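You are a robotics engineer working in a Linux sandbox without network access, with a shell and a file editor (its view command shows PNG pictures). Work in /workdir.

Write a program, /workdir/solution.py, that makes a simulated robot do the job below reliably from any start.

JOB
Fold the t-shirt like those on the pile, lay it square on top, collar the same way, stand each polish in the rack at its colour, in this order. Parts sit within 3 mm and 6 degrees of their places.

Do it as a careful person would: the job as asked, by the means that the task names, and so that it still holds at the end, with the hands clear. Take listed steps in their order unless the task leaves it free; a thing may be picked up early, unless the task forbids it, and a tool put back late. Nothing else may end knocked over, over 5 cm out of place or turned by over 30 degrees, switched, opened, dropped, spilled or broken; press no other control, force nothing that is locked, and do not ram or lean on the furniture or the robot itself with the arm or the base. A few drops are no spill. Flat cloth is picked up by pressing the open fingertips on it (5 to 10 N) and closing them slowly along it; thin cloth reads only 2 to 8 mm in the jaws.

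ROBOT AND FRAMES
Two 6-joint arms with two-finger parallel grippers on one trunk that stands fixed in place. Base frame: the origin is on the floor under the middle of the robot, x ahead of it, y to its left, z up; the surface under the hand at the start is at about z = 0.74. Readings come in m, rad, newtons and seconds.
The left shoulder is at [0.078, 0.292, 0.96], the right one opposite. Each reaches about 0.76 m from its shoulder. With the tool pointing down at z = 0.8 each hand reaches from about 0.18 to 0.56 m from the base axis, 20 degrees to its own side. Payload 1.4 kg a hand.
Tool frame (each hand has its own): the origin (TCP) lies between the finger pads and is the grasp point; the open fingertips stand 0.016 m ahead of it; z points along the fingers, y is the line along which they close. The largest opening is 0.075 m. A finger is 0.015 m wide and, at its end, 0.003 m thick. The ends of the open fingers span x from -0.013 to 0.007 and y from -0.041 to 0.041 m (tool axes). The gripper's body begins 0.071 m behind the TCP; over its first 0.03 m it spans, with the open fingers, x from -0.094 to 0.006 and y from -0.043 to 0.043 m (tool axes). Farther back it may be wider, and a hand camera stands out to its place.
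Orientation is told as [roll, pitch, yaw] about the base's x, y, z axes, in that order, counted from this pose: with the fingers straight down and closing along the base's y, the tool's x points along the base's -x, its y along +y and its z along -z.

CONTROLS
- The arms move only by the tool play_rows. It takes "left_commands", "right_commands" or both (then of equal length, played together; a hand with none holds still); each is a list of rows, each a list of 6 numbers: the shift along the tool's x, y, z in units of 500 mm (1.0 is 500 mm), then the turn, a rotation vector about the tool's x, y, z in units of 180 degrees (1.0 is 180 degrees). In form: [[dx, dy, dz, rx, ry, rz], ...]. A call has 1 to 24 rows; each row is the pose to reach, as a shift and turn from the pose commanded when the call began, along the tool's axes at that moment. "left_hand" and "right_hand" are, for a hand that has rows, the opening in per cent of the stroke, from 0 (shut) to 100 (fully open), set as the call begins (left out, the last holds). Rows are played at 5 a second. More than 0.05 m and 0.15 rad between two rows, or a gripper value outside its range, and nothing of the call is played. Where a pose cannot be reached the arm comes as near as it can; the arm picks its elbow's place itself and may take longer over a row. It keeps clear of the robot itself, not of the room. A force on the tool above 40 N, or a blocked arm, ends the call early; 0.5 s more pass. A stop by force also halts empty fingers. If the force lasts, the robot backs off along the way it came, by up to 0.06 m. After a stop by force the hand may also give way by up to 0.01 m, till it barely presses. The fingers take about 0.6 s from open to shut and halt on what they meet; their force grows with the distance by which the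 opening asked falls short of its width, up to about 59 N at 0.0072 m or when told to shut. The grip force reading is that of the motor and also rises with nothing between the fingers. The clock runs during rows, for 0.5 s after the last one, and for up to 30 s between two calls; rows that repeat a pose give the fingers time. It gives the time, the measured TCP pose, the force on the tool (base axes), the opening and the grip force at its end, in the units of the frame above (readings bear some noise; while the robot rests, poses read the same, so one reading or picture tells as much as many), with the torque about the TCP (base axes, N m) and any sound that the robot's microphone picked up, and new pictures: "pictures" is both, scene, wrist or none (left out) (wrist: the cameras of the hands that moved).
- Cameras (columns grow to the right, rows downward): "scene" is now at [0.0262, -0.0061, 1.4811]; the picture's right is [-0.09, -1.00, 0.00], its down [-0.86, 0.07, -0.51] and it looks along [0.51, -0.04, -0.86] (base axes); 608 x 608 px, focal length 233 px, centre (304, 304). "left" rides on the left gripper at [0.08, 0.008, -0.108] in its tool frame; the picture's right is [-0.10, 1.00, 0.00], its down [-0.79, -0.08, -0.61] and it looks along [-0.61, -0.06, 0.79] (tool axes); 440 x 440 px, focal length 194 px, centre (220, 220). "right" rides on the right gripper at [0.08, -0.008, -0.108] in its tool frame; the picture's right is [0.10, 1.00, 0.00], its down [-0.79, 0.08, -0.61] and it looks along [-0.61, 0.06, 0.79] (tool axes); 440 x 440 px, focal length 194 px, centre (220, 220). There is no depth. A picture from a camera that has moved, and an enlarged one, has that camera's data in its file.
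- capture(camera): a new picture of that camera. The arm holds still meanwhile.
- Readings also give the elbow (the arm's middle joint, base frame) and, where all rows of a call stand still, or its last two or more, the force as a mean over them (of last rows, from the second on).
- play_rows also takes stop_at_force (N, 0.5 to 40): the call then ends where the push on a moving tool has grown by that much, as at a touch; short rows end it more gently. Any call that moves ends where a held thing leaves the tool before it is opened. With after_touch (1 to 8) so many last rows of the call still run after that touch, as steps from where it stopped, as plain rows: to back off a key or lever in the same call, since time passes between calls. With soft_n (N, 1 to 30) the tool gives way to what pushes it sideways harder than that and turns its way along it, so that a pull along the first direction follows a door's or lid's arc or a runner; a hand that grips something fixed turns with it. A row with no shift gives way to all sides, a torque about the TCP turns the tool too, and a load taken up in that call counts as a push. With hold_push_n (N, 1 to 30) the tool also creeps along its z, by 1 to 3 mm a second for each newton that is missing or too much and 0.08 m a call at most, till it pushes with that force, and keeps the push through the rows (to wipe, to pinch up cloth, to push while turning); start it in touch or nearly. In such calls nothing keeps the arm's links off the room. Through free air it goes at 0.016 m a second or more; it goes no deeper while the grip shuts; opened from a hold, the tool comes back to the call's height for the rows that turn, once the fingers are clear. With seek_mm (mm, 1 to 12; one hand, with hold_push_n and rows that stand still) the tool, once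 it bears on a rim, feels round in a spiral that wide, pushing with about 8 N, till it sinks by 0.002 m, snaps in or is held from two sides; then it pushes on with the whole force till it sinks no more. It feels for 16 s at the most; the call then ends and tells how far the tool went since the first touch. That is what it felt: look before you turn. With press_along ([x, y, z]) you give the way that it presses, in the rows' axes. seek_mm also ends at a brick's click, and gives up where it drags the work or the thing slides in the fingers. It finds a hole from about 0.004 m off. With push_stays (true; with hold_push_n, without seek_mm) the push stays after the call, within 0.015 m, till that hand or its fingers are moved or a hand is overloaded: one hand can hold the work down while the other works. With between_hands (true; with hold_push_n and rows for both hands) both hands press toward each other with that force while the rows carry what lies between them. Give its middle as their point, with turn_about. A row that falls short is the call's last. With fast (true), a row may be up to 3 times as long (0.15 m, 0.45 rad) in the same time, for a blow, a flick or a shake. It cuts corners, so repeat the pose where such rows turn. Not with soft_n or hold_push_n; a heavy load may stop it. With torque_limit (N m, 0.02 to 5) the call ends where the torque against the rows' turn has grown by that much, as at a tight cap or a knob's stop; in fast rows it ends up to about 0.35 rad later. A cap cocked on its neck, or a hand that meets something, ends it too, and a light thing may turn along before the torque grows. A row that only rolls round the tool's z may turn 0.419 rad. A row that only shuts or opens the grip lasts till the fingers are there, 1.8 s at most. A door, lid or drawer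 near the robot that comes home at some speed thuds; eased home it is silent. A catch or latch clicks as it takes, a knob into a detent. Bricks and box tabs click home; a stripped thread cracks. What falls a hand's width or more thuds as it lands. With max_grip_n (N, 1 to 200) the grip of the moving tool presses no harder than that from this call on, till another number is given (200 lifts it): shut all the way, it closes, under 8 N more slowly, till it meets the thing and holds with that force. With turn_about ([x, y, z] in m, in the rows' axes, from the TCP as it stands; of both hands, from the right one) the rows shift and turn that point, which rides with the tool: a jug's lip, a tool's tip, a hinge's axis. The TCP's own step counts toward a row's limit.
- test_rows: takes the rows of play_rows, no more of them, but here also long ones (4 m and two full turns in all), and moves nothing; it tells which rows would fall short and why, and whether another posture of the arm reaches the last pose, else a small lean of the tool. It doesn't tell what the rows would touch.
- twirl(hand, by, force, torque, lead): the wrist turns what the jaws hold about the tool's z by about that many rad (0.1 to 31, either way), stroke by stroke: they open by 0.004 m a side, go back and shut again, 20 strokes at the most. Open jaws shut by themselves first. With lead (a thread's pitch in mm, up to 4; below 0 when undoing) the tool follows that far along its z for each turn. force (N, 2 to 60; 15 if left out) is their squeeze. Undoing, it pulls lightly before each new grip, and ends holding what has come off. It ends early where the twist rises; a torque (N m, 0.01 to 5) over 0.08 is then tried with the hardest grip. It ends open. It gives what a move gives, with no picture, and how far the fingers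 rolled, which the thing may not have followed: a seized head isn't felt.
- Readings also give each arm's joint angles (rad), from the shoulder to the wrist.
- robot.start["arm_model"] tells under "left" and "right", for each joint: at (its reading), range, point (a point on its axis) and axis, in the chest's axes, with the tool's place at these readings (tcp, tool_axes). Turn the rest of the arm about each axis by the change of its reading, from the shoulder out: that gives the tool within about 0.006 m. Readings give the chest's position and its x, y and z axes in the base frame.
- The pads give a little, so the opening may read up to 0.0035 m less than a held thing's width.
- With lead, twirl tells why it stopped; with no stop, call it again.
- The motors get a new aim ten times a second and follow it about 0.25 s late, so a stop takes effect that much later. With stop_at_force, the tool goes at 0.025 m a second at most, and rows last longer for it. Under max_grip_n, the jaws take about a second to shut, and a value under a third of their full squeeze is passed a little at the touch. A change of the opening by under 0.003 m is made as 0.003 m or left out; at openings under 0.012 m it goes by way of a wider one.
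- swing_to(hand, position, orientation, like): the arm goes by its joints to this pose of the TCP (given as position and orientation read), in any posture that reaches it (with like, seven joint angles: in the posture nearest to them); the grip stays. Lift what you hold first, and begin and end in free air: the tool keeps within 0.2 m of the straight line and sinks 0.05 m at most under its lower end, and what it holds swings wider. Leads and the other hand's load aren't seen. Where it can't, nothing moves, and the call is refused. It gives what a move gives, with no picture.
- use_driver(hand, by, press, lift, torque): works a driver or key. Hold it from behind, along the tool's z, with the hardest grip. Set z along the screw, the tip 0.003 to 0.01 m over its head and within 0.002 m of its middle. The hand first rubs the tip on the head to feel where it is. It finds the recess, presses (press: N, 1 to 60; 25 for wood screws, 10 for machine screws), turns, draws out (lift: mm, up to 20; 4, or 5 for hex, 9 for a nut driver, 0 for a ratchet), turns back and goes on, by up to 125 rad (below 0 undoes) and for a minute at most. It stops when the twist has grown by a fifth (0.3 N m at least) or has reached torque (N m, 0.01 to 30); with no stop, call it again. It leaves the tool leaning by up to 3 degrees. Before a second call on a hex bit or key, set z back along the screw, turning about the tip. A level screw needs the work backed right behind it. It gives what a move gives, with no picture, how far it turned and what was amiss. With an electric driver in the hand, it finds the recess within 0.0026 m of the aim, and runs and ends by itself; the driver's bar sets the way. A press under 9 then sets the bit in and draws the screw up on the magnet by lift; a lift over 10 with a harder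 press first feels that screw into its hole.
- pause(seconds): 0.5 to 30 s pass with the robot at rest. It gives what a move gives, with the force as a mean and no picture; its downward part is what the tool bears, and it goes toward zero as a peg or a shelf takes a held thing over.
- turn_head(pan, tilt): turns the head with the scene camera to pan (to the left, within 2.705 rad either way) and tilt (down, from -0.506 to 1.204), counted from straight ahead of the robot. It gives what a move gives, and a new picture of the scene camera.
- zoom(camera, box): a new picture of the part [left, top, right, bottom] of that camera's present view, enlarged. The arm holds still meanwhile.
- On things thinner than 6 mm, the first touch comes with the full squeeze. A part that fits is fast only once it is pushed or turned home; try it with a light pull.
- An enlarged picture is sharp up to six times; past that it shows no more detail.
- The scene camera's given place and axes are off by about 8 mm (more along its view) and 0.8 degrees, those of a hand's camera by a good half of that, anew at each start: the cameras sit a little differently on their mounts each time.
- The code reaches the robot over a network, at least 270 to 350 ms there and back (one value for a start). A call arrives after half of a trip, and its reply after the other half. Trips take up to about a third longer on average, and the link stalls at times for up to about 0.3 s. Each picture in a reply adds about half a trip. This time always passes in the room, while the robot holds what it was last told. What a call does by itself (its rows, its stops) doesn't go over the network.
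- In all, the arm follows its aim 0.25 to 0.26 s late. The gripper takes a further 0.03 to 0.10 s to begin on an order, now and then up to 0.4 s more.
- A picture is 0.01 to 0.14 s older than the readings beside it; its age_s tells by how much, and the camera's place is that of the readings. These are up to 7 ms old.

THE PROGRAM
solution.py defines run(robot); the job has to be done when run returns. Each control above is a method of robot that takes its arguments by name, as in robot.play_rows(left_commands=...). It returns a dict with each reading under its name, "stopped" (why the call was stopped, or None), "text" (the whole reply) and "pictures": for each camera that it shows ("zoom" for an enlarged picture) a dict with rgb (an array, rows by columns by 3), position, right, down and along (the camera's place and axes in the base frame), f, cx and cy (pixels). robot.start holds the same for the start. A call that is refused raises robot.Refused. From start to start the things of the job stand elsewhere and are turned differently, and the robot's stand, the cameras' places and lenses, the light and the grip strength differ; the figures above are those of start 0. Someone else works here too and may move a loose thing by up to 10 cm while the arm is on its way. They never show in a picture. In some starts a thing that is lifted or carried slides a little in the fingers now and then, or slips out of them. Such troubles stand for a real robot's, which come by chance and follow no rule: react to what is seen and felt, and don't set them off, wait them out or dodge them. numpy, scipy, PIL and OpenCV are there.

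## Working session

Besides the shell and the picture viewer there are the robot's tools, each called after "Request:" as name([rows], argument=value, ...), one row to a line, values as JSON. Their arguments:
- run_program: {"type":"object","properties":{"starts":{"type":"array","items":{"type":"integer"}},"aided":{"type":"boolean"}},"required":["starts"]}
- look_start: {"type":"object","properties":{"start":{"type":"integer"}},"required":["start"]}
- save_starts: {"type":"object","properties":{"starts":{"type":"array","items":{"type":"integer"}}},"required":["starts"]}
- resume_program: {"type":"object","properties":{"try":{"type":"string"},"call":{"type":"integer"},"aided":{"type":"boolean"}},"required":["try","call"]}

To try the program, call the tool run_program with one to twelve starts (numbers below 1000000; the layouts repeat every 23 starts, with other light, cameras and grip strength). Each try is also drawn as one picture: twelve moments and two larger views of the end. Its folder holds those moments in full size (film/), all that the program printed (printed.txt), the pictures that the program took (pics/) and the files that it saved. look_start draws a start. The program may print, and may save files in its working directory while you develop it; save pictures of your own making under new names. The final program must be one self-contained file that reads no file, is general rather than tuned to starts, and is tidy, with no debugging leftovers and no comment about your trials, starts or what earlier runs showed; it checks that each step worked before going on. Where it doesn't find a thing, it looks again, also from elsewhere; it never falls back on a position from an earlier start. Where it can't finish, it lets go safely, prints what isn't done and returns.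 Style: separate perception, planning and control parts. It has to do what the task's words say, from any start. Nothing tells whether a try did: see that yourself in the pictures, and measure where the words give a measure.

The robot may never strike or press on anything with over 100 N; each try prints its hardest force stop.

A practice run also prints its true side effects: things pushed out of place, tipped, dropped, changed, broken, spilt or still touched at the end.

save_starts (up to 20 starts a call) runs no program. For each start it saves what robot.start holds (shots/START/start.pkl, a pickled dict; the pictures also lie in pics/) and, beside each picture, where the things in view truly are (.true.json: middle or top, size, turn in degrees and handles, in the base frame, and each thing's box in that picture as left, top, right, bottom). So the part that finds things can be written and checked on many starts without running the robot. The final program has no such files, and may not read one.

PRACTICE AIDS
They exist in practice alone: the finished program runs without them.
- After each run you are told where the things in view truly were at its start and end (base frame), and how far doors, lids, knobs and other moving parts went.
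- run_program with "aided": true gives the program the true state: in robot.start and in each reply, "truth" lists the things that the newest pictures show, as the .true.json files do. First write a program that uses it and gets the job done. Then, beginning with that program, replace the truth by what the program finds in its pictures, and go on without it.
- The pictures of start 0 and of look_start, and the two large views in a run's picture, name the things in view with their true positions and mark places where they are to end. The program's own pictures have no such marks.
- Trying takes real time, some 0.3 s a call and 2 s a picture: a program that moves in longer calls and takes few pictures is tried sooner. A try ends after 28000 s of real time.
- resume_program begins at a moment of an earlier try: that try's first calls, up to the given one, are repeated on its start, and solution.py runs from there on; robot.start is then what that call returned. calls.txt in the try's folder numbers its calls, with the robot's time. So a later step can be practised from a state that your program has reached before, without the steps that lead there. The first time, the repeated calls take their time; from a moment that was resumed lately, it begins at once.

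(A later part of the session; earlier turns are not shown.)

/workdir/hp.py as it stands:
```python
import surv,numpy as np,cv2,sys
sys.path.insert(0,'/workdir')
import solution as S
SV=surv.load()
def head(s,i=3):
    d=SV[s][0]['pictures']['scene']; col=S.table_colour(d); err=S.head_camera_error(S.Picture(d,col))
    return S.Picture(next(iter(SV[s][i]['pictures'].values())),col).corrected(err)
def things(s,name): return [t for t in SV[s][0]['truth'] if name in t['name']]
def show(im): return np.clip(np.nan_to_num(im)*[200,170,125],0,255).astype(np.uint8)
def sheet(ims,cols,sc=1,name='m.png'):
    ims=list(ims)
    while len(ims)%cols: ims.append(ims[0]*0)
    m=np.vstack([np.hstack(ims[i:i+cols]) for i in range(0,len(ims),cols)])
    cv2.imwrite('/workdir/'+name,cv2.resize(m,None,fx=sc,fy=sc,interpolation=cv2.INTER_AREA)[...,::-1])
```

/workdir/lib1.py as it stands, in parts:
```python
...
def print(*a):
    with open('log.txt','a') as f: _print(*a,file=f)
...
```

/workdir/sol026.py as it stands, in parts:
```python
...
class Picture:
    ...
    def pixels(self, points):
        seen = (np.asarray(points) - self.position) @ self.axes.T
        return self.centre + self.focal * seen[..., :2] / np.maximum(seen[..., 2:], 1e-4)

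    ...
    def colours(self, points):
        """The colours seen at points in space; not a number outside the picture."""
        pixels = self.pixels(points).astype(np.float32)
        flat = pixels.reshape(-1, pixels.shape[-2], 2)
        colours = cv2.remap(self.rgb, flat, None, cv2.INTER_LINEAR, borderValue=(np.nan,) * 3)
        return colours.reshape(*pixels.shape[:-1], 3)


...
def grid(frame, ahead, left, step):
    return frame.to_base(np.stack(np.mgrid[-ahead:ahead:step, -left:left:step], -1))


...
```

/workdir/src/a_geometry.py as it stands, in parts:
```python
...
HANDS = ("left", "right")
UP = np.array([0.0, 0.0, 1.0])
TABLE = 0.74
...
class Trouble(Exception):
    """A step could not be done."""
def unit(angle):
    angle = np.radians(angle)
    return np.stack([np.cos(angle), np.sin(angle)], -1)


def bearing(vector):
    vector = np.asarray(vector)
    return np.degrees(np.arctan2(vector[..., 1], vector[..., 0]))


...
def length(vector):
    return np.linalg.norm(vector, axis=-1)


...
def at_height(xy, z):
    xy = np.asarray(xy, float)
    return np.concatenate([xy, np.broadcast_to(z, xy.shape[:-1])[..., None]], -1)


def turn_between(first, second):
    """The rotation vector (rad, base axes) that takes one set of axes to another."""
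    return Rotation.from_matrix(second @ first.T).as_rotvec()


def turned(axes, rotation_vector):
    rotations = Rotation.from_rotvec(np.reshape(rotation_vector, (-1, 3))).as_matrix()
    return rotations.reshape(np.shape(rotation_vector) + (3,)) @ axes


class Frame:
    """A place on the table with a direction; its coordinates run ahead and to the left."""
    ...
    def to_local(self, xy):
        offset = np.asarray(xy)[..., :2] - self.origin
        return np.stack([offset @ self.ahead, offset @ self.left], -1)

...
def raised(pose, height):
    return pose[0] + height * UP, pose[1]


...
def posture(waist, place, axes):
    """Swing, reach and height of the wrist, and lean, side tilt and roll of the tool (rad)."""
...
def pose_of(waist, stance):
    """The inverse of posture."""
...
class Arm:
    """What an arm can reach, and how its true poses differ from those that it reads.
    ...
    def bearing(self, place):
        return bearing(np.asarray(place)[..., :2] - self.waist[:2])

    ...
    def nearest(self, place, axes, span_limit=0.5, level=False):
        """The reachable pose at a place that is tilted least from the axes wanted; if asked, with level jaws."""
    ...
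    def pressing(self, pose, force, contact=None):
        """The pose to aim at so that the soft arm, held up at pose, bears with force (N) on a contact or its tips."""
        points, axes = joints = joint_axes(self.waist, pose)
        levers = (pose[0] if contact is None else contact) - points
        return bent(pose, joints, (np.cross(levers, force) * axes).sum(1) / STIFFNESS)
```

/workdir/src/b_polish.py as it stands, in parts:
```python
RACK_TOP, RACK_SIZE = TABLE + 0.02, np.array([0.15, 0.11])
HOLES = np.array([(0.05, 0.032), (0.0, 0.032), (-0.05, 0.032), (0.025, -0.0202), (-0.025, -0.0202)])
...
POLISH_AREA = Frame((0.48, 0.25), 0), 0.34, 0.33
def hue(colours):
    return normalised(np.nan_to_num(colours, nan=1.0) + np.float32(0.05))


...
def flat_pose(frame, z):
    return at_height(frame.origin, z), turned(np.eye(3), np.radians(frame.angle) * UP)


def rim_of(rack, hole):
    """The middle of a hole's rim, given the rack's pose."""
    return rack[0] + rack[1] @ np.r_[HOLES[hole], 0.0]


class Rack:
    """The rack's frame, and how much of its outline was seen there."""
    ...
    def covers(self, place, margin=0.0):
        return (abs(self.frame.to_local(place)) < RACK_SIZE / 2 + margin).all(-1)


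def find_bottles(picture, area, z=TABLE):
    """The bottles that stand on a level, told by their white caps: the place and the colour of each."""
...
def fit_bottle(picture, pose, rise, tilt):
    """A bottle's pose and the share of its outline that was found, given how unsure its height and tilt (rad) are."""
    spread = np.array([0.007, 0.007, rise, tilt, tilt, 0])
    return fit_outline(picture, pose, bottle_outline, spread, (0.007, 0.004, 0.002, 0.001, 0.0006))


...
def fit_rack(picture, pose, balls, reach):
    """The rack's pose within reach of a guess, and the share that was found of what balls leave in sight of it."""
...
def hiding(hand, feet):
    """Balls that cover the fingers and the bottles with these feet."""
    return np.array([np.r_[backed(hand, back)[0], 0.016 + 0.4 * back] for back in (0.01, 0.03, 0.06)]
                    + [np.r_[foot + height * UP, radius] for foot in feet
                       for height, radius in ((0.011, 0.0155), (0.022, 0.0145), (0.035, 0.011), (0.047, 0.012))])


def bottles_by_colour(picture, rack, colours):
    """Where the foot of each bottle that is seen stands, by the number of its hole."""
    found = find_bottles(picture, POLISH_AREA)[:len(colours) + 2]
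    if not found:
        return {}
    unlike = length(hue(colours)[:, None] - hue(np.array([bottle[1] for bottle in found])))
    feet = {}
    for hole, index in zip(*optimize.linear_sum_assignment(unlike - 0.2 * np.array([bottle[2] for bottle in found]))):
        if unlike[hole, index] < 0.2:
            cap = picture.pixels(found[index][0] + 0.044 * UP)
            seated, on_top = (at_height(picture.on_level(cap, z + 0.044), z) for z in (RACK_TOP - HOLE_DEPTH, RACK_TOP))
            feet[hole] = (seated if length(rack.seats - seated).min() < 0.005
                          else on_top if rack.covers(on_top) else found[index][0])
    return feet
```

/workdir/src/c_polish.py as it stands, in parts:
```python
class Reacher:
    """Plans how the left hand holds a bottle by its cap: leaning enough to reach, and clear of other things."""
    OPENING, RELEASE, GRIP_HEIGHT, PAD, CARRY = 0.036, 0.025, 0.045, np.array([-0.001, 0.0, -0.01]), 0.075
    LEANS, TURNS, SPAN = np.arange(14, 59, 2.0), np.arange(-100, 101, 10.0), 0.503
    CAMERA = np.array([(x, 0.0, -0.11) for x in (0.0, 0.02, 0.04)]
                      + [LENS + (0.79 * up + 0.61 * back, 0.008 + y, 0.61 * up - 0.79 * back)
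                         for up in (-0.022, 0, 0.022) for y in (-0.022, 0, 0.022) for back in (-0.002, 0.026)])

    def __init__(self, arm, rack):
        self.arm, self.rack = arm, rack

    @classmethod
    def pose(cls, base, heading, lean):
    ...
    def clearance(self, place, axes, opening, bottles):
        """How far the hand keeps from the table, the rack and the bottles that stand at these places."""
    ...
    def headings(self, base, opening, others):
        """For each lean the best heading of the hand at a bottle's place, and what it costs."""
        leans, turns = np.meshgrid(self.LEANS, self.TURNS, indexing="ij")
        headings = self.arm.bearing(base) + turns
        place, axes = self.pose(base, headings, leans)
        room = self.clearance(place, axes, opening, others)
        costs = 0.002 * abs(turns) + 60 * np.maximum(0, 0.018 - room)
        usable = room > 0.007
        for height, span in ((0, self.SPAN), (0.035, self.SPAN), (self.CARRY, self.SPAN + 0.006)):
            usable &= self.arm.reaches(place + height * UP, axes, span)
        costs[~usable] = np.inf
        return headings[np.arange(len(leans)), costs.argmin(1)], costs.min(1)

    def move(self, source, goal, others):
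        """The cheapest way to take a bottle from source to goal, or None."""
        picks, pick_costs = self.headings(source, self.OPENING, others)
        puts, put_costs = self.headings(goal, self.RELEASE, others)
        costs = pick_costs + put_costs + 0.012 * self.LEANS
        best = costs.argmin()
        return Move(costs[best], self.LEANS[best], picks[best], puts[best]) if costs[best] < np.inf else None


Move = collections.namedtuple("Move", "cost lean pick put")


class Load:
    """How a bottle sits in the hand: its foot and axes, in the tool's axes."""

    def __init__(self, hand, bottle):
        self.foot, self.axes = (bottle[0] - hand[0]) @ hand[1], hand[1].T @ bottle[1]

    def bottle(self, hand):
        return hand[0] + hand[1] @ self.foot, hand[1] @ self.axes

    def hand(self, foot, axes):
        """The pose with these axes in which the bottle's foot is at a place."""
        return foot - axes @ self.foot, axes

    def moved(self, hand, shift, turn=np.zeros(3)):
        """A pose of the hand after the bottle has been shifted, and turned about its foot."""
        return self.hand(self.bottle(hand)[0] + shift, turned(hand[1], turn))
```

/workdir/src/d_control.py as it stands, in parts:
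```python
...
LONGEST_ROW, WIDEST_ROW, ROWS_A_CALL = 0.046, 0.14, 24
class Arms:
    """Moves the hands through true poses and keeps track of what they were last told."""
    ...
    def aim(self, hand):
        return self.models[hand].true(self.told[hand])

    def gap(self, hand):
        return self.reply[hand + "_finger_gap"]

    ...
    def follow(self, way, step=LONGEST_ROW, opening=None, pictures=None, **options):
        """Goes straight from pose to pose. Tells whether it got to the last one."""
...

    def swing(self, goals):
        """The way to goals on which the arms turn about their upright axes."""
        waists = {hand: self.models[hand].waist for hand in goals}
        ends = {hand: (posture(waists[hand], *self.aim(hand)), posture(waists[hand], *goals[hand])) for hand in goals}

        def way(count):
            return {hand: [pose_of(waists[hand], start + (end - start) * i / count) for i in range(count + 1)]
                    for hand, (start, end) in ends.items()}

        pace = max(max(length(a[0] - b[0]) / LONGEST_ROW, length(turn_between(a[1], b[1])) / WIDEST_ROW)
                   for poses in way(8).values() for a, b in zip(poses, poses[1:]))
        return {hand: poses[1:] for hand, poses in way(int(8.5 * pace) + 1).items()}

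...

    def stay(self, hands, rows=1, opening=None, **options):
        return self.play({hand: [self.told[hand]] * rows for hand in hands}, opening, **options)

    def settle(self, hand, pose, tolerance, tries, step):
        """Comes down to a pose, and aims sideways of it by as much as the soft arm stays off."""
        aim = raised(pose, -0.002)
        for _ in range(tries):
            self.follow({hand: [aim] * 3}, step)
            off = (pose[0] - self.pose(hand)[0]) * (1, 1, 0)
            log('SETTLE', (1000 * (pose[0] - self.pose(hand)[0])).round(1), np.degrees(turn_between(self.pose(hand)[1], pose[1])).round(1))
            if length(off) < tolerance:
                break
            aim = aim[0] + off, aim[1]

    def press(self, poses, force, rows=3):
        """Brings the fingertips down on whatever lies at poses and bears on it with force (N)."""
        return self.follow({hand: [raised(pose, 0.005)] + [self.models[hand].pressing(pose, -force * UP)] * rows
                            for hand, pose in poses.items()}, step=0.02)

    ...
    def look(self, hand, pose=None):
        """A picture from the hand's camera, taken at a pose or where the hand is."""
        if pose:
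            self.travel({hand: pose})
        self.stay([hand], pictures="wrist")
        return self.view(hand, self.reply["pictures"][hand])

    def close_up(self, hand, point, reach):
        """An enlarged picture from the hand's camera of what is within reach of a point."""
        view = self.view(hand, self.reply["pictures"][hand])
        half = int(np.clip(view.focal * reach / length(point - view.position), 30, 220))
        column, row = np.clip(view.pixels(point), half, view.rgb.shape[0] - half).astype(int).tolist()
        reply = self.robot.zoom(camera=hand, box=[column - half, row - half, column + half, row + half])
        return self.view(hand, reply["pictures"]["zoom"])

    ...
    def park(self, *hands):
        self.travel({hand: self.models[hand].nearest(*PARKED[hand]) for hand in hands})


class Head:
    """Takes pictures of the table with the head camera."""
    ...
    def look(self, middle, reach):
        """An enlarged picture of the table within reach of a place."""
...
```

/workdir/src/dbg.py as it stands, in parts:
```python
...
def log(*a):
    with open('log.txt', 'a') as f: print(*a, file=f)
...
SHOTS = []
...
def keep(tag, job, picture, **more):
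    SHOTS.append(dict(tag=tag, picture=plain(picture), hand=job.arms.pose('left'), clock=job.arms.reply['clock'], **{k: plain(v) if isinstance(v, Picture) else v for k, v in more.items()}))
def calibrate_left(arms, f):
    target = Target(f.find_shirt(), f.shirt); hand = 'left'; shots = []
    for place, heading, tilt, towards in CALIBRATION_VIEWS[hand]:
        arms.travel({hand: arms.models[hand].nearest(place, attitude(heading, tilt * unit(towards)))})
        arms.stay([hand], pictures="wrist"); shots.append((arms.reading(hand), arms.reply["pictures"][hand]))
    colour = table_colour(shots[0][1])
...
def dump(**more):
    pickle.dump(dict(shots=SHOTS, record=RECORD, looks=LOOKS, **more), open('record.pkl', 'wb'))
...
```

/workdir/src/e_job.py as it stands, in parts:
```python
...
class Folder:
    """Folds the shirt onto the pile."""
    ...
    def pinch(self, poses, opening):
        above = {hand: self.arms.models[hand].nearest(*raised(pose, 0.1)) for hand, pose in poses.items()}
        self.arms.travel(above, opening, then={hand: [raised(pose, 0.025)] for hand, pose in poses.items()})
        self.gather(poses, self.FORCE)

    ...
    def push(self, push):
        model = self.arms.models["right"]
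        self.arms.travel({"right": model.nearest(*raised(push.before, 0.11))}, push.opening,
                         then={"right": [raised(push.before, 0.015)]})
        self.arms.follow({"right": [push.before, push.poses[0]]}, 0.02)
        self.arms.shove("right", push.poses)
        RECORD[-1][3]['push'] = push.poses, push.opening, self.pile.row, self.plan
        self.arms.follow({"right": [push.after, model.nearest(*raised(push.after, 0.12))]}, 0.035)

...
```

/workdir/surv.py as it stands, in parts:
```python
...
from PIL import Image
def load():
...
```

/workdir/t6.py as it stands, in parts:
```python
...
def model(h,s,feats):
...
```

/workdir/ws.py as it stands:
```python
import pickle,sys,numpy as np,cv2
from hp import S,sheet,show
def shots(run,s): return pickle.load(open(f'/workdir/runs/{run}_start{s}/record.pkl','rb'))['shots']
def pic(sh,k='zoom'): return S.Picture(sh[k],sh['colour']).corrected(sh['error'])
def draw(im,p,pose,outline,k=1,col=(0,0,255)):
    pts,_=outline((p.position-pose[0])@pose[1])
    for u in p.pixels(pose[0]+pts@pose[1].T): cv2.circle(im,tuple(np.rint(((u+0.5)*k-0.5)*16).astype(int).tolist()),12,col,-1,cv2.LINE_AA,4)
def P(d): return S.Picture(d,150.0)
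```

```bash
cd /workdir; cat > t16.py <<'E'
import re,glob,sys,collections,numpy as np
np.set_printoptions(precision=1,suppress=True,linewidth=200)
R=collections.defaultdict(list)
for f in sorted(glob.glob(f'runs/{sys.argv[1]}_*/log.txt')):
    good=False
    for l in open(f):
        m=re.match(r'SIGHT \d rack \[.*?\] ([\d.]+)',l)
        if m: good=float(m[1])>0.6; age=0
        m=re.match(r'TRY (\d) lean ([\d.]+) \[(.*?)\] (\w+)',l)
        if m:
            if good: R[int(m[1])].append((m[4]=='IN',float(m[2]),*map(float,m[3].split()),age))
            age+=1
            if m[4]=='IN' and m[1] in sys.argv[2]: good=False
for k in sorted(R):
    a=np.array(R[k]); print(k,int(a[:,0].sum()),'/',len(a),'in: mean off',a[a[:,0]==1,2:5].mean(0),a[a[:,0]==1,2:5].std(0)); print(a[a[:,0]==0,1:].tolist())
E
python3 t16.py 029 1234
```

```text
0 8 / 13 in: mean off [-2.2  0.1 -5.5] [0.9 0.6 1. ]
[[14.0, 0.9, 0.2, 1.0, 0.0], [38.0, 0.3, -0.6, 0.4, 0.0], [42.0, -1.6, -1.4, -0.5, 0.0], [42.0, -1.3, -0.8, -0.5, 0.0], [40.0, -2.4, 0.7, -0.2, 0.0]]
1 21 / 23 in: mean off [-5.4 -0.3 -7.9] [1.8 0.8 1.3]
[[14.0, -16.1, 8.4, 19.6, 0.0], [42.0, -2.1, 0.8, -3.3, 1.0]]
2 15 / 17 in: mean off [-2.5  0.4 -7.5] [1.1 1.2 1.7]
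[[14.0, -11.2, 15.8, 2.6, 1.0], [26.0, -1.8, 0.5, -3.3, 0.0]]
3 9 / 12 in: mean off [-7.1 -0.1 -8.7] [1.1 0.9 1.2]
[[54.0, -0.4, 6.6, 0.0, 0.0], [14.0, 0.2, 2.6, 3.3, 2.0], [42.0, -5.5, -2.1, -1.7, 0.0]]
4 13 / 13 in: mean off [-8.8 -0.  -9.3] [2.4 1.2 1.6]
[]
```

```bash
cd /workdir; cat runs/0*/log.txt | grep TEXT | sed -E 's/[0-9]+(\.[0-9]+)?/N/g' | cut -c1-200 | sort | uniq -c | sort -rn | head -20; grep -h "^PRE" runs/02[789]_*/log.txt | awk '{gsub(/[\[\]]/," "); if ($3==0 || ($4*$4+$5*$5)>64) print}'; for f in runs/029_*; do grep -A1 -E "^MOVE" $f/log.txt >/dev/null; awk -v f=$f '/^MOVE/{n=1} /^SIGHT/{if(n){split($0,a,"moved"); printf "%s",a[2]}; n=0} END{print " " f}' $f/log.txt; done; tail -12 runs/029_start0/log.txt | cut -c1-200
```

```text
    310     TEXT ['stops so far: N, the hardest at N N']
     23     TEXT ['stops so far: N, the hardest at N N', 'stopped in row N (right hand): the force on the tool passed its limit at N N (the readings are from after the stop); the commanded pose is now the mea
     18     TEXT ["left hand out of reach, approached as far as the arm can: row N (row N: the arm would meet the robot's body; short by N m and N rad)"]
     15     TEXT ['stops so far: N']
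     15     TEXT ['stopped in row N (right hand): the force on the tool passed its limit at N N (the readings are from after the stop); the commanded pose is now the measured one']
      8     TEXT ['stopped in row N (left hand): the force on the tool passed its limit at N N (the readings are from after the stop); the commanded pose is now the measured one']
      8     TEXT ["right hand out of reach, approached as far as the arm can: row N (row N: the arm would meet the robot's body; short by N m and N rad)", 'stops so far: N, the hardest at N N']
      7     TEXT ['right hand out of reach, approached as far as the arm can: row N (row N: joint N at its end (N is at the shoulder); short by N m and N rad)']
      7     TEXT ['left hand out of reach, approached as far as the arm can: row N (row N: the arm would meet the other arm; short by N m and N rad)', 'right hand out of reach, approached as far as the arm ca
      6     TEXT ["right hand out of reach, approached as far as the arm can: row N (row N: the arm would meet the robot's body; short by N m and N rad)"]
      6     TEXT ["right hand out of reach, approached as far as the arm can: row N (row N: the arm can't take that pose from this posture; short by N m and N rad)"]
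      5     TEXT ['left hand out of reach, approached as far as the arm can: row N (row N: joint N at its end (N is at the shoulder); short by N m and N rad)']
      4     TEXT ['the left tool went since the first touch: [N, N, -N]']
      4     TEXT ['the left tool went since the first touch: [N, -N, -N]']
      4     TEXT ['the left tool went since the first touch: [-N, N, -N]']
      4     TEXT ['left hand out of reach, approached as far as the arm can: row N (row N: the arm would meet the other arm; short by N m and N rad)']
      4     TEXT ["right hand out of reach, approached as far as the arm can: row N (row N: the arm would meet the robot's body; short by N m and N rad)", 'stops so far: N']
      3     TEXT ['the left tool went since the first touch: [N, N, N]']
      3     TEXT ['stopped (left hand): the force on the tool passed its limit at N N (the readings are from after the stop); the commanded pose is now the measured one']
      3     TEXT ['right hand out of reach, approached as far as the arm can: row N (row N: the arm is stretched; short by N m and N rad)']
PRE 1 1   6.2 -5.8 -0.5  0.61
PRE 4 0   2.3  1.7 -1.5  0.85
PRE 3 1  10.8 -1.1  3.6  0.82
PRE 0 1  -10.   11.6   6.4  0.76
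PRE 3 1  -6.5 10.8  4.8  0.79
PRE 0 0  2.2 3.1 8.8  0.69
PRE 4 0  -1.4  4.9 -2.4  0.67
 [ 3.   1.7 -1.9] runs/029_start0
 [ 1.6  0.9 -1.8] [-3.3  4.1  5.6] [ 3.   3.9 -4.6] runs/029_start11
 [ 2.5  1.7 -4.1] [-1.   2.4  2.2] [ 0.2  0.7 -1.1] runs/029_start12
 [ 0.9 -1.5 -0.7] [ 2.3 -0.2 -1.9] [ 1.   0.  -1.5] runs/029_start14
 [ 3.4  0.7 -2. ] [ 1.2  1.1 -4. ] [-0.1  1.3  0.6] runs/029_start17
 [-0.4 -1.8  0.8] [-1.3 -1.8  0.6] [ 0.7 -0.7  0.5] runs/029_start2
 [0.7 6.1 0.5] [ 0.   5.6 -2.2] [-5.1  5.   4.6] runs/029_start21
 [-0.9 -0.7  1.1] [ 9.5  1.9 -5.6] [ 2.1  2.4 -0.4] runs/029_start22
 [ 1.5  1.8 -1.9] [ 1.4  1.3 -0.3] runs/029_start3
 [-0.8  0.6  1. ] [ 0.   1.1 -0.3] [ 0.7  0.4 -2.5] runs/029_start5
 [ 0.9  1.8 -1.7] [ 0.3  2.9 -0.5] [-0.5 -0.3  0.2] runs/029_start6
 [ 1.5  0.6 -0.4] [ 3.5 -2.  -2.8] [-0.  -1.1 -0.9] runs/029_start9
TRY 4 lean 54.0 [-1.8  0.2 -4.5] IN
  98.4 trials:1593 l2 p [0.722 0.276 0.786] err [ 4 -1  9] rot [ 0 -1  0] F [-1  0  2] gap 24.7 0 
 100.4 trials:1594 l6 p [0.736 0.275 0.855] err [ 1 -2 -8] rot [0 1 0] F [11  0 -1] gap 24.7 0 
MOVE 3 Move(cost=np.float64(0.504), lean=np.float64(42.0), pick=np.float64(-10.289584516014925), put=np.float64(-5.103120279085977))
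 103.1 take:1450 l9 p [0.453 0.234 0.816] err [-7  3 -1] rot [0 1 0] F [-3  1  0] gap 35.8 0 
 104.1 take:1451 l1 p [0.451 0.234 0.814] err [-10   3  -3] rot [0 1 0] F [-4  2  0] gap 35.8 0 
PRE 3 1 [10.8 -1.1  3.6] 0.82
 105.7 take:1459 l3 p [0.472 0.23  0.782] err [1 0 4] rot [0 0 0] F [-2  0  2] gap 35.8 0 
 107.8 take:1460 l1 p [0.472 0.23  0.781] err [2 0 2] rot [0 0 0] F [-1 -1  1] gap 0.0 3 
LOAD [1.7 0.1 0.6]
 109.2 take:1464 l1 p [0.472 0.229 0.781] err [2 0 2] rot [0 0 0] F [0 1 0] gap 36.0 0 
 110.6 take:1465 l3 p [0.47  0.228 0.854] err [-1 -2 -1] rot [0 0 0] F [ 1  0 -3] gap 36.0 0 
```

```bash
cd /workdir; cat runs/0*/log.txt | grep TEXT | grep -v -E "out of reach|force on the tool|went since|^    TEXT \['stops so far[^']*'\]$" | sed -E 's/[0-9]+(\.[0-9]+)?/N/g' | cut -c1-200 | sort | uniq -c | sort -rn | head; cat > t17.py <<'E'
import pickle,sys,numpy as np,cv2,glob,re,time
from hp import S,sheet,show
from ws import *
np.set_printoptions(precision=1,suppress=True,linewidth=200)
out=[]
for f in sorted(glob.glob('runs/02[89]_*')):
    s=int(f.split('start')[1]); sh=shots(f[5:8],s)
    for i,d in enumerate(sh):
        if d['tag']=='pre':
            p=P(d['picture']); found=S.find_bottles(p,(S.Frame(d['foot'],0),0.024,0.024),d['foot'][2])
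            out.append((np.linalg.norm(d['seen']-d['foot']),f[5:],i,p,d,found))
out.sort(key=lambda o:-o[0]); ims=[]
for e,f,i,p,d,found in out[:12]:
    print(f,i,1000*(d['seen']-d['foot']),[(1000*(x[0]-d['foot']),round(float(x[2]),2)) for x in found])
    im=cv2.resize(show(p.rgb),None,fx=3,fy=3,interpolation=cv2.INTER_CUBIC); draw(im,p,(d['seen'],np.eye(3)),S.bottle_outline,3,(255,0,0))
    c=(p.pixels(d['foot']+[0,0,0.025])*3).astype(int); im=np.pad(im,((200,200),(200,200),(0,0)))[c[1]+50:c[1]+350,c[0]+80:c[0]+320][::-1,::-1].copy()
    cv2.putText(im,f'{f} {i}',(5,20),0,0.6,(255,255,0),2); ims.append(im)
sheet(ims,6,1)
E
python3 t17.py
```

```text
      2     TEXT ['the right forearm leant on something, up to N N']
      1     TEXT ['stops so far: N', 'stopped in row N (left hand): the arm was blocked (hand on something outside); the commanded pose is now the measured one']
      1     TEXT ['stops so far: N', 'stopped in row N (left hand): the arm was blocked (arm near the other arm); the commanded pose is now the measured one']
      1     TEXT ['stopped in row N (left hand): the arm was blocked; the commanded pose is now the measured one']
029_start21 0 [-10.   11.6   6.4] [(array([ 0., 14.,  0.]), 0.75)]
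029_start21 3 [-6.5 10.8  4.8] [(array([-6., 10.,  0.]), 0.88)]
029_start0 3 [10.8 -1.1  3.6] [(array([14., -2.,  0.]), 0.85)]
029_start22 3 [2.2 3.1 8.8] []
028_start14 10 [ 6.2 -5.8 -0.5] [(array([ 4., -6.,  0.]), 0.86)]
028_start6 9 [-3.   7.   3.3] [(array([-4.,  6.,  0.]), 0.83)]
028_start17 6 [ 3.3  7.1 -0.6] [(array([-2.,  6.,  0.]), 0.88)]
028_start6 6 [ 0.3 -7.8  1. ] [(array([ 0., -8.,  0.]), 0.78)]
029_start0 0 [-6.6  1.6  2.5] [(array([-6.,  2.,  0.]), 0.68)]
029_start11 4 [-0.4 -6.3 -3.3] [(array([ 0., -4.,  0.]), 0.81)]
028_start14 0 [ 3.6 -5.9 -0.9] [(array([-2., -4.,  0.]), 0.9)]
028_start0 0 [-6.1  2.1  2.1] [(array([-6.,  2.,  0.]), 0.68)]
```

View /workdir/m.png

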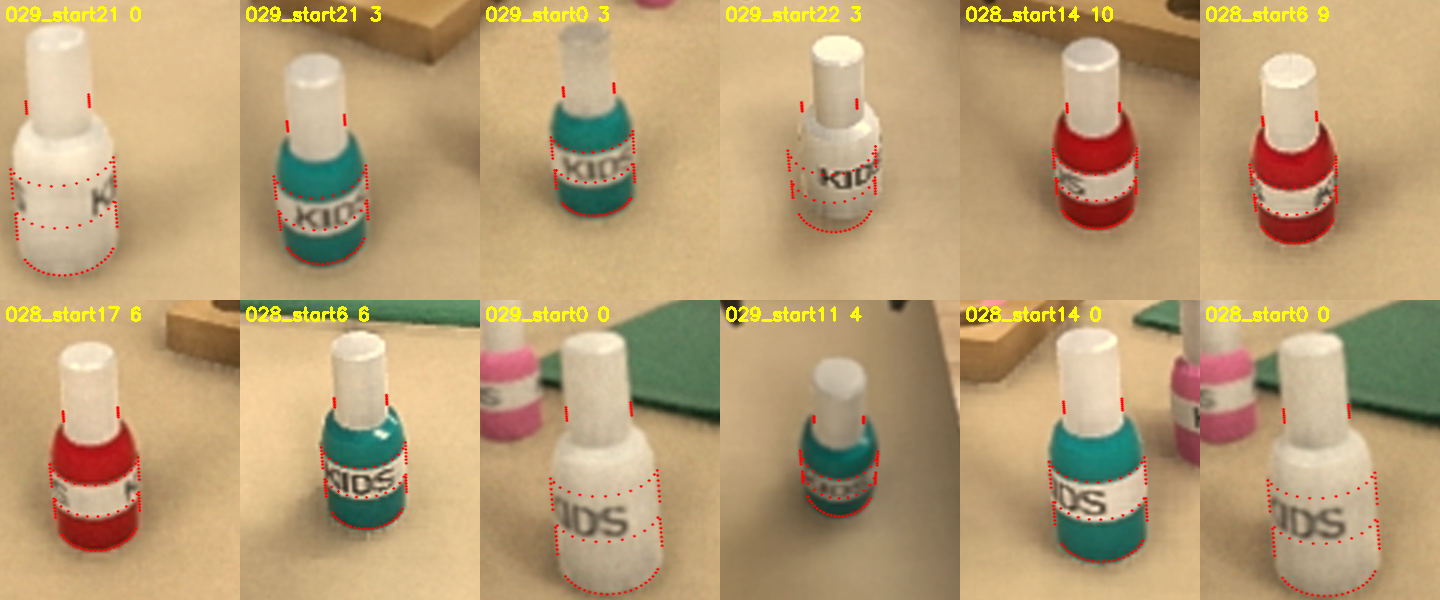

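```bash
cd /workdir; cat > t18.py <<'E'
import re,glob,numpy as np
np.set_printoptions(precision=1,suppress=True,linewidth=200)
A=[]
for f in sorted(glob.glob('runs/02[5689]_*/log.txt')):
    prev={}
    for l in open(f):
        m=re.match(r'\s*([\d.]+) (\w+):(\d+) ([lr])(\d+) p \[(.*?)\] err \[(.*?)\]',l)
        if not m: continue
        e=np.array(m[7].split(),float); p=np.array(m[6].split(),float); h=m[4]
        if m[5]=='1' and h in prev and m[2] in('take','sight','calibrate_left','calibrate','find_pile') and np.abs(p-prev[h][1]).max()<0.025 and np.abs((p-e/1000)-(prev[h][1]-prev[h][0]/1000)).max()<0.0025:
            A.append((np.linalg.norm(e-prev[h][0]),f[5:-8],m[1],m[2],prev[h][0],e,p*100))
        prev[h]=(e,p)
d=np.array([a[0] for a in A]); print(len(d),np.percentile(d,[50,75,90,95,99]))
for a in sorted(A,key=lambda a:-np.linalg.norm(a[5]))[:25]: print(round(a[0],1),*a[1:])
E
python3 t18.py
```

```text
899 [1.  1.  1.4 2.2 3.2]
0.0 026_start0 144.6 find_pile [ -2.  -1. -23.] [ -2.  -1. -23.] [ 44.9 -38.4  91.1]
0.0 029_start6 208.3 sight [ 3. -1. 21.] [ 3. -1. 21.] [61.4 28.4 83.5]
0.0 028_start0 120.4 take [12.  0. 17.] [12.  0. 17.] [61.4 15.4 83.4]
1.0 028_start0 125.5 take [13.  0. 15.] [14.  0. 15.] [61.5 15.7 79. ]
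1.0 026_start0 159.9 find_pile [ -4.   1. -19.] [ -4.   1. -20.] [ 38.  -44.1  91.5]
3.2 028_start0 124.3 take [14.  0. 18.] [13.  0. 15.] [61.4 15.7 79. ]
0.0 026_start0 147.1 find_pile [ -5.   0. -19.] [ -5.   0. -19.] [ 38.9 -38.7  91.5]
1.0 028_start0 92.4 take [14.  1. 12.] [14.  1. 11.] [53.1 35.3 78.9]
1.0 028_start0 107.7 take [13.  3. 10.] [14.  3. 10.] [47.1 23.7 78.6]
1.0 028_start0 108.9 take [14.  3. 10.] [14.  2. 10.] [47.2 23.6 78.6]
1.0 028_start0 93.6 take [14.  1. 11.] [13.  1. 11.] [53.  35.3 78.9]
1.4 028_start0 103.8 take [12.  3. 10.] [13.  2. 10.] [47.2 23.4 82.8]
1.0 028_start0 88.7 take [14.  1. 10.] [13.  1. 10.] [53.5 34.9 82.7]
0.0 028_start6 82.3 sight [ 7. -1. 14.] [ 7. -1. 14.] [72.3 28.7 79.8]
0.0 028_start6 93.9 sight [ 6.  1. 14.] [ 6.  1. 14.] [72.3 27.7 79.8]
1.4 028_start12 276.4 sight [ 1. -1. 14.] [ 2. -1. 15.] [55.1 25.8 79.4]
1.0 028_start6 58.9 sight [ 7. -2. 12.] [ 7. -2. 13.] [72.1 28.6 79.8]
0.0 028_start6 70.6 sight [ 5.  1. 14.] [ 5.  1. 14.] [72.2 28.  79.8]
1.0 028_start5 184.2 sight [ 7.  0. 13.] [ 7. -1. 13.] [69.  30.1 79.6]
0.0 028_start9 203.6 sight [ 2. -3. 14.] [ 2. -3. 14.] [64.7 27.1 79.8]
1.0 028_start0 137.8 take [12.  1.  8.] [12.  0.  8.] [43.2 12.4 82.5]
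0.0 028_start12 127.7 sight [ 1. -3. 14.] [ 1. -3. 14.] [59.1 29.9 79.3]
1.0 028_start17 196.2 sight [ 2. -1. 14.] [ 3. -1. 14.] [67.  31.9 79.4]
0.0 028_start9 168.4 sight [ 1. -3. 14.] [ 1. -3. 14.] [64.6 26.8 79.8]
1.0 028_start17 220.8 sight [ 3.  0. 13.] [ 3.  0. 14.] [66.9 31.6 79.4]
```

```bash
cd /workdir; python3 - <<'E'
s=open('src/d_control.py').read()
a=s.index('    def swing('); b=s.index('    def stay(')
s=s[:a]+'''    def swing(self, starts, goals):
        """The way from starts to goals on which the arms turn about their upright axes. It begins and ends gently."""
        waists = {hand: self.models[hand].waist for hand in goals}
        ends = {hand: (posture(waists[hand], *starts[hand]), posture(waists[hand], *goals[hand])) for hand in goals}

        def way(shares):
            return {hand: [pose_of(waists[hand], start + (end - start) * share) for share in shares]
                    for hand, (start, end) in ends.items()}

        pace = max(max(length(a[0] - b[0]) / LONGEST_ROW, length(turn_between(a[1], b[1])) / WIDEST_ROW)
                   for poses in way(np.linspace(0, 1, 9)).values() for a, b in zip(poses, poses[1:]))
        rising = np.minimum(np.arange(1, int(8.5 * pace) + 5), 4)
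        speeds = np.minimum(rising, rising[::-1])
        return way(speeds.cumsum() / speeds.sum())

    def travel(self, *legs, opening=None):
        """Swings through free air to one set of poses after the other; if two hands get stuck, one at a time."""
        def go(legs):
            starts = {hand: self.aim(hand) for hand in legs[0]}
            ways = [self.swing(*pair) for pair in zip([starts, *legs], legs)]
            return self.follow({hand: sum((way[hand] for way in ways), []) for hand in starts}, opening=opening)

        for _ in range(3):
            if go(legs):
                return
            for hand in legs[0]:
                go([{hand: legs[0][hand]}])
        raise Trouble("an arm could not get to where it was sent")

'''+s[b:]
a=s.index('    def settle('); b=s.index('    def press(')
s=s[:a]+'''    def settle(self, hand, pose):
        """Goes slowly to a pose. Gives by how much it had to aim sideways of it for the soft arm to get there."""
        self.follow({hand: [pose] * 3}, 0.006)
        off = (pose[0] - self.pose(hand)[0]) * (1, 1, 0)
        if not 0.0015 < length(off) < 0.008:
            return np.zeros(3)
        self.follow({hand: [(pose[0] + off, pose[1])] * 3})
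        return off

'''+s[b:]
open('src/d_control.py','w').write(s)

s=open('src/e_job.py').read()
s=s.replace('''self.arms.travel(above, opening, then={hand: [raised(pose, 0.025)] for hand, pose in poses.items()})''','''self.arms.travel(above, {hand: raised(pose, 0.025) for hand, pose in poses.items()}, opening=opening)''')
s=s.replace('''self.arms.travel({"right": model.nearest(*raised(push.before, 0.11))}, push.opening,
                         then={"right": [raised(push.before, 0.015)]})''','''self.arms.travel({"right": model.nearest(*raised(push.before, 0.11))}, {"right": raised(push.before, 0.015)},
                         opening=push.opening)''')
open('src/e_job.py','w').write(s)

s=open('src/c_polish.py').read()
s=s.replace('''        room = self.clearance(place, axes, opening, others)
''','''        room = self.clearance(place, axes, opening, others)
        if self.rack.covers(base):
            room = np.minimum(room, self.clearance(*self.pose(base + 0.007 * UP, headings, leans + Load.TILT), opening, others))
''')
s=s.replace('''        return Move(costs[best], self.LEANS[best], picks[best], puts[best]) if costs[best] < np.inf else None


Move = collections.namedtuple("Move", "cost lean pick put")
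''','''        return Move(costs[best], self.LEANS[best], picks[best], puts[best], goal) if costs[best] < np.inf else None

    def move_aside(self, source, others):
        """The way to take a bottle to a free spot that is clear of the shirt and the rack, or None."""
        spots = grid(*self.SIDING, 0.02).reshape(-1, 2)
        room = np.min([length(spots - foot[:2]) for foot in others] + [0.4 * length(spots - self.rack.frame.origin)], 0)
        order = np.argsort(0.02 * length(spots - source[:2]) - np.minimum(room, 0.1))
        moves = (self.move(source, at_height(spot, TABLE), others) for spot in spots[order[:8]])
        return next(filter(None, moves), None)


Move = collections.namedtuple("Move", "cost lean pick put goal")
''')
s=s.replace('''    CAMERA = np.array(''','''    SIDING = Frame((0.4, 0.35), 0), 0.09, 0.1
    CAMERA = np.array(''')
a=s.index('class Load:')
s=s[:a]+'''class Load:
    """How a bottle sits in the hand: its foot and axes, in the tool's axes."""
    TILT, SHORT, PULL = 7, 0.004, 1.5

    def __init__(self, hand, bottle):
        self.foot, self.axes = (bottle[0] - hand[0]) @ hand[1], hand[1].T @ bottle[1]

    def bottle(self, hand):
        return hand[0] + hand[1] @ self.foot, hand[1] @ self.axes

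    def hand(self, foot, axes):
        """The pose with these axes in which the bottle's foot is at a place."""
        return foot - axes @ self.foot, axes

    def upright(self, axes):
        """The tool's axes, turned if the bottle is clearly aslant in them."""
        tilt = np.cross(axes @ self.axes[:, 2], UP)
        return turned(axes, tilt * (1 - 0.02 / length(tilt))) if length(tilt) > 0.035 else axes

    def scoop(self, arm, rim, axes, direction):
        """Poses that work the bottle into a hole. The first is above it. Then the tilted foot dips in with its
        low edge, is drawn against the hole's wall, which centres it, and is righted under a light push."""
        def step(short, tilt, swerve, pull, push):
            way = at_height(unit(direction + swerve), 0.0)
            foot = rim - short * self.SHORT * way
            pose = self.hand(foot, turned(axes, np.radians(tilt * self.TILT) * np.cross(UP, way)))
            return arm.pressing(pose, pull * self.PULL * way - push * UP, foot)

        return ([raised(step(1, 1, 0, 0, 0), 0.007)] + [step(1, 1, 0, 0, push) for push in (0, 0.5, 0.9)]
                + [step(1 - t, 1, 35 * np.sin(4 * np.pi * t), t, 0.9) for t in np.linspace(0.1, 1, 12)]
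                + [step(0, 1 - t, 0, 1 - t * t, 1 + t) for t in (0.2, 0.4, 0.6, 0.8, 1, 1)])
'''
open('src/c_polish.py','w').write(s)

s=open('src/b_polish.py').read()
s=s.replace("length(rack.seats - seated).min() < 0.005","length(rack.seats - seated).min() < 0.007")
open('src/b_polish.py','w').write(s)
E
cat > src/e_polish.py <<'E'


class Racker:
    """Moves the polishes with the left hand. Each is known by the number of its hole."""
    SQUEEZE, SHIRT_REACH = 40, 0.18

    def __init__(self, arms, head):
        self.arms, self.head = arms, head
        self.rack = self.colours = self.reacher = None
        self.feet, self.seated = {}, set()

    def survey(self):
        """Finds the rack and the bottles with the head camera."""
        self.arms.park("left")
        picture = self.head.look(POLISH_AREA[0].origin, 0.36)
        self.rack = Rack(picture)
        if self.rack.likeness < 0.45:
            raise Trouble("the rack is not in sight")
        if self.colours is None:
            self.colours = self.rack.colours
        self.feet = bottles_by_colour(picture, self.rack, self.colours)
        self.seated = {hole for hole in self.seated if self.rack.covers(self.feet.get(hole, self.rack.seats[hole]))}
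        self.feet.update({hole: self.rack.seats[hole] for hole in self.seated})
        self.reacher = Reacher(self.arms.models["left"], self.rack)
        log('SURVEY', self.rack.frame, self.rack.likeness, self.seated, {int(h): f.round(3) for h, f in self.feet.items()})

    def others(self, hole):
        return [foot for other, foot in self.feet.items() if other != hole]

    def holding(self):
        return 0.01 < self.arms.gap("left") < 0.018

    def take(self, hole, move):
        """Picks a bottle up by its cap. Gives how it sits in the hand, or None if it was not there."""
        foot = self.feet[hole]
        pose = Reacher.pose(foot, move.pick, move.lean)
        self.arms.travel({"left": raised(pose, Reacher.CARRY)}, {"left": raised(pose, 0.04)}, opening=Reacher.OPENING)
        picture = self.arms.look("left")
        found = [place for place, colour, _ in find_bottles(picture, (Frame(foot, 0), 0.024, 0.024), foot[2])
                 if length(hue(colour) - hue(self.colours[hole])) < 0.25]
        (seen, _), share = fit_bottle(picture, (((found + [foot])[0] + foot) / 2, np.eye(3)), 0.003, 0.01)
        log('PRE', hole, len(found), (1000 * (seen - foot)).round(1), round(share, 2)); keep('pre', self, picture, foot=foot, seen=seen)
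        if found or share > 0.6:
            pose = Reacher.pose(seen, move.pick, move.lean)
            self.arms.follow({"left": [raised(pose, 0.02), raised(pose, -0.002)]}, 0.012)
            self.arms.stay(["left"], opening=0.0, max_grip_n=self.SQUEEZE)
        load = Load(self.arms.pose("left"), (seen, np.eye(3)))
        if not self.holding():
            self.arms.stay(["left"], opening=Reacher.OPENING)
        self.arms.follow({"left": [raised(pose, Reacher.CARRY)]}, 0.02)
        return load if self.holding() else None

    def bring(self, load, move, height):
        """Carries the bottle till it hangs at a height over its goal. Gives the tool's axes there."""
        pose = load.hand(move.goal, Reacher.pose(move.goal, move.put, move.lean)[1])
        self.arms.travel({"left": raised(pose, Reacher.CARRY)}, {"left": raised(pose, height)})
        return pose[1]

    def sight(self, load):
        """A picture from the hand's camera, and how the bottle sits in the hand now."""
        picture = self.arms.look("left")
        hand = self.arms.pose("left")
        bottle, _ = fit_bottle(picture, load.bottle(hand), 0.004, 0.025)
        close = self.arms.close_up("left", bottle[0] + 0.018 * UP, 0.032)
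        bottle, share = fit_bottle(close, bottle, 0.004, 0.025)
        log('HELD', round(share, 2), 'moved', (1000 * (bottle[0] - load.bottle(hand)[0])).round(1), 'tilt', np.degrees(bottle[1][:2, 2]).round(1))
        keep('hover', self, picture, close=close, bottle=bottle)
        return picture, Load(hand, bottle) if share > 0.4 else load

    def let_go(self):
        here = self.arms.pose("left")
        self.arms.follow({"left": [raised(here, -0.004)] * 2})
        self.arms.stay(["left"], 2, opening=Reacher.RELEASE)
        self.arms.follow({"left": [raised(here, 0.03), raised(here, Reacher.CARRY)]}, 0.016)

    def set_down(self, load, move):
        """Stands the bottle on the table."""
        axes = self.bring(load, move, 0.02)
        _, load = self.sight(load)
        pose = load.hand(move.goal, load.upright(axes))
        self.arms.follow({"left": [pose] + [self.reacher.arm.pressing(pose, -1.5 * UP, move.goal)] * 2}, 0.006)
        log('SET', (1000 * (load.bottle(self.arms.pose('left'))[0] - move.goal)).round(1))
        self.let_go()

    def insert(self, hole, load, move):
        """Works the bottle into its hole and lets go. If it does not go in, it is lifted clear and kept hold of."""
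        axes, rack = self.bring(load, move, 0.032), flat_pose(self.rack.frame, RACK_TOP)
        for swerve in (0, 0, 25, -25, 0):
            if not self.holding():
                break
            picture, load = self.sight(load)
            hand = self.arms.pose("left")
            seen, share = fit_rack(picture, rack, hiding(hand, [load.bottle(hand)[0]] + self.others(hole)), 0.016)
            log('SIGHT', hole, 'rack', (1000 * (seen[0] - rack[0])).round(1), round(share, 2)); SHOTS[-1].update(rack_pose=seen, hole=hole)
            if share < 0.5:
                break
            rack, axes = seen, load.upright(axes)
            rim = rim_of(rack, hole)
            above, *poses = load.scoop(self.reacher.arm, rim, axes, move.put + 180 + swerve)
            off = self.arms.settle("left", above)
            self.arms.follow({"left": [(place + off / 2, turn) for place, turn in poses]})
            hand = self.arms.pose("left")
            off = load.bottle(hand)[0] - rim; log('TRY 4 lean', move.lean, (1000 * np.r_[Frame((0, 0), move.put).to_local(off), off[2]]).round(1), 'IN' if off[2] < -0.004 else 'RIM')
            if load.bottle(hand)[0][2] < rim[2] - 0.004 and self.holding():
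                self.let_go()
                self.seated.add(hole)
                return
            self.arms.follow({"left": [raised(hand, 0.012), load.hand(rim + 0.022 * UP, axes)]}, 0.008)
        self.arms.follow({"left": [load.hand(move.goal + Reacher.CARRY * UP, axes)]}, 0.02)

    def put_back(self, hole, load, move):
        """Stands a bottle that did not go in on the table again."""
        self.survey()
        spot = self.reacher.free_spot(move.goal, self.others(hole))
        self.set_down(load, move._replace(goal=spot, put=self.reacher.arm.bearing(spot)))

    def move_aside(self, hole):
        """Takes a bottle to a free spot. Tells whether there was a way."""
        spot = self.reacher.free_spot(self.feet[hole], self.others(hole))
        move = self.reacher.move(self.feet[hole], spot, self.others(hole))
        log('ASIDE', hole, move)
        load = move and self.take(hole, move)
        if load:
            self.set_down(load, move)
        return bool(move)

    def clear_the_way(self):
        """Stands aside the bottles that the shirt would sweep over."""
        for _ in range(2 * len(HOLES)):
            self.survey()
            near = [hole for hole, foot in self.feet.items() if foot[1] < self.SHIRT_REACH and not self.rack.covers(foot)]
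            if not any(self.move_aside(hole) for hole in sorted(near, key=lambda hole: self.feet[hole][0])):
                return

    def fill(self):
        """Fills the rack from its far side on."""
        tries = collections.Counter()
        while True:
            self.survey()
            waiting = [hole for hole in self.feet if hole not in self.seated and tries[hole] < 4]
            if not waiting:
                break
            waiting.sort(key=lambda hole: -length(self.rack.seats[hole] - self.reacher.arm.waist))
            moves = ((hole, self.reacher.move(self.feet[hole], self.rack.seats[hole], self.others(hole))) for hole in waiting)
            hole, move = next((pair for pair in moves if pair[1]), (min(waiting, key=tries.get), None))
            log('MOVE', hole, move)
            tries[hole] += 1
            if move is None:
                self.move_aside(hole)
            elif load := self.take(hole, move):
                self.insert(hole, load, move)
                if self.holding():
                    self.put_back(hole, load, move)
        if len(self.seated) < len(HOLES):
            raise Trouble(f"only {len(self.seated)} of {len(HOLES)} polishes stand in the rack")
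E
python3 - <<'E'
s=open('/workdir/src/c_polish.py').read()
a=s.index('    def move_aside('); b=s.index('\n\nMove = ')
s=s[:a]+'''    def free_spot(self, source, others):
        """A place on the table that is clear of the shirt, the rack and the other bottles."""
        spots = grid(*self.SIDING, 0.01).reshape(-1, 2)
        room = np.min([length(spots - foot[:2]) for foot in others] + [0.4 * length(spots - self.rack.frame.origin)], 0)
        return at_height(spots[np.argmax(np.minimum(room, 0.1) - 0.02 * length(spots - source[:2]))], TABLE)
'''+s[b:]
open('/workdir/src/c_polish.py','w').write(s)
s=open('/workdir/src/e_polish.py').read()
s=s.replace("min(waiting, key=tries.get)","min(waiting, key=tries.__getitem__)")
open('/workdir/src/e_polish.py','w').write(s)
E
python3 --version; cat > x8.py <<'E'
def run(robot):
    try:
        arms = Arms(robot); arms.park(*HANDS); head = Head(robot); f = Folder(arms, head)
        calibrate_left(arms, f)
        r = Racker(arms, head); r.clear_the_way(); r.fill()
    except Exception: log(traceback.format_exc()); print(traceback.format_exc()[-300:])
    dump()
E
./mk.sh x8.py; cat > t19.py <<'E'
import numpy as np
from hp import S,head,things
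np.set_printoptions(precision=2,suppress=True,linewidth=200)
for s in range(23):
    p=head(s); rack=S.Rack(p); feet=S.bottles_by_colour(p,rack,rack.colours); R=S.Reacher(S.Arm('left'),rack); out=[]
    oth=lambda h:[f for k,f in feet.items() if k!=h]
    for _ in range(6):
        for h in sorted([h for h in feet if feet[h][1]<0.18],key=lambda h:feet[h][0]):
            spot=R.free_spot(feet[h],oth(h)); m=R.move(feet[h],spot,oth(h))
            if m: feet[h]=spot; out.append(f'{spot[:2]} L{m.lean:.0f} c{m.cost:.1f} d{min(S.length(spot-f) for f in oth(h)):.2f}'); break
            else: out.append('X')
    w=sorted(feet,key=lambda h:-S.length(rack.seats[h]-R.arm.waist)); o2=[]
    while w:
        for h in w:
            m=R.move(feet[h],rack.seats[h],oth(h))
            if m: feet[h]=rack.seats[h]; w.remove(h); o2.append(f'L{m.lean:.0f}/{m.cost-0.012*m.lean:.1f}'); break
            o2.append('X')
        else: break
    print(s,round(float(rack.likeness),2),*out,'|',*o2)
E
python3 t19.py
```

```text
Python 3.13.15
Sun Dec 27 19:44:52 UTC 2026
0 0.83 [0.35 0.25] L14 c0.2 d0.11 [0.41 0.33] L14 c0.2 d0.10 [0.45 0.43] L22 c0.3 d0.11 | L48/0.0 L38/0.0 L36/0.0 L30/0.0 L26/0.0
1 0.83 [0.31 0.25] L14 c0.2 d0.11 | L38/0.1 L34/0.0 L30/0.0 L26/0.0 L20/0.0
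2 0.77 [0.31 0.25] L14 c0.2 d0.12 [0.31 0.35] L14 c0.2 d0.10 [0.4  0.42] L14 c0.2 d0.11 | L30/0.0 L24/0.1 L24/0.1 L18/0.0 L14/0.0
3 0.81 [0.31 0.25] L14 c0.2 d0.10 [0.45 0.35] L14 c0.2 d0.10 | L44/0.0 L38/0.1 L34/0.0 L30/0.1 L26/0.0
4 0.82 [0.31 0.38] L14 c0.2 d0.10 [0.43 0.39] L14 c0.2 d0.10 | L26/0.0 L26/0.0 L24/0.0 L14/0.0 L14/0.0
5 0.76 [0.31 0.25] L14 c0.3 d0.11 [0.41 0.28] L14 c0.2 d0.10 | L54/0.0 L46/0.0 L44/0.0 L36/0.0 L32/0.1
6 0.82 [0.41 0.3 ] L14 c0.2 d0.10 [0.47 0.43] L14 c0.2 d0.10 [0.31 0.34] L14 c0.2 d0.08 | L44/0.1 L38/0.0 L32/0.0 L28/0.0 L22/0.1
7 0.83 [0.31 0.26] L14 c0.3 d0.10 [0.32 0.36] L14 c0.2 d0.10 [0.37 0.44] L14 c0.2 d0.09 [0.39 0.25] L14 c0.2 d0.08 | L24/0.0 L22/0.0 L22/0.1 L14/0.0 L14/0.0
8 0.77 [0.32 0.38] L14 c0.2 d0.10 [0.42 0.41] L14 c0.2 d0.10 [0.43 0.33] L16 c0.2 d0.08 | L34/0.0 L28/0.0 L26/0.0 L22/0.0 L14/0.0
9 0.84 [0.4  0.41] L14 c0.2 d0.10 | L40/0.0 L38/0.1 L38/0.1 L28/0.0 L26/0.0
10 0.83 [0.41 0.38] L14 c0.2 d0.11 | L42/0.1 L38/0.0 L36/0.0 L28/0.0 L26/0.0
11 0.83 [0.32 0.31] L14 c0.2 d0.10 [0.35 0.41] L14 c0.2 d0.10 [0.38 0.25] L14 c0.2 d0.08 | L28/0.1 L18/0.0 L16/0.0 L14/0.0 L14/0.0
12 0.81 [0.38 0.41] L14 c0.2 d0.10 [0.47 0.44] L14 c0.2 d0.09 | L26/0.1 L22/0.0 L18/0.0 L14/0.0 L14/0.0
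13 0.83 [0.4  0.43] L14 c0.2 d0.11 | L32/0.1 L32/0.0 L32/0.0 L20/0.0 L20/0.0
14 0.79 [0.41 0.25] L14 c0.2 d0.11 [0.41 0.35] L14 c0.2 d0.10 | L50/0.0 L42/0.0 L42/0.0 L34/0.0 L28/0.0
15 0.81 [0.32 0.25] L14 c0.2 d0.10 | L24/0.0 L22/0.0 L22/0.0 L14/0.0 L14/0.0
16 0.82 [0.33 0.35] L14 c0.2 d0.10 [0.4  0.43] L14 c0.2 d0.11 | L20/0.0 L26/0.0 L16/0.0 L14/0.0 L14/0.0
17 0.84 [0.37 0.25] L14 c0.2 d0.10 [0.39 0.35] L14 c0.2 d0.10 | L52/0.0 L42/0.0 L42/0.0 L32/0.0 L32/0.0
18 0.77 [0.33 0.25] L14 c0.2 d0.12 [0.34 0.35] L14 c0.2 d0.10 | L20/0.0 L20/0.0 L14/0.0 L14/0.0 L14/0.0
19 0.8 [0.33 0.25] L14 c0.2 d0.10 | L38/0.0 L34/0.0 L30/0.0 L26/0.0 L18/0.0
20 0.79 [0.31 0.31] L14 c0.2 d0.10 [0.36 0.4 ] L14 c0.2 d0.10 | L48/0.1 L38/0.0 L38/0.0 L28/0.0 L28/0.1
21 0.82 [0.31 0.25] L14 c0.2 d0.13 [0.39 0.31] L14 c0.2 d0.10 | L50/0.0 L40/0.0 L38/0.0 L32/0.0 L28/0.1
22 0.77 [0.33 0.31] L14 c0.2 d0.10 | L46/0.0 L44/0.0 L36/0.1 L34/0.0 L32/0.0
```

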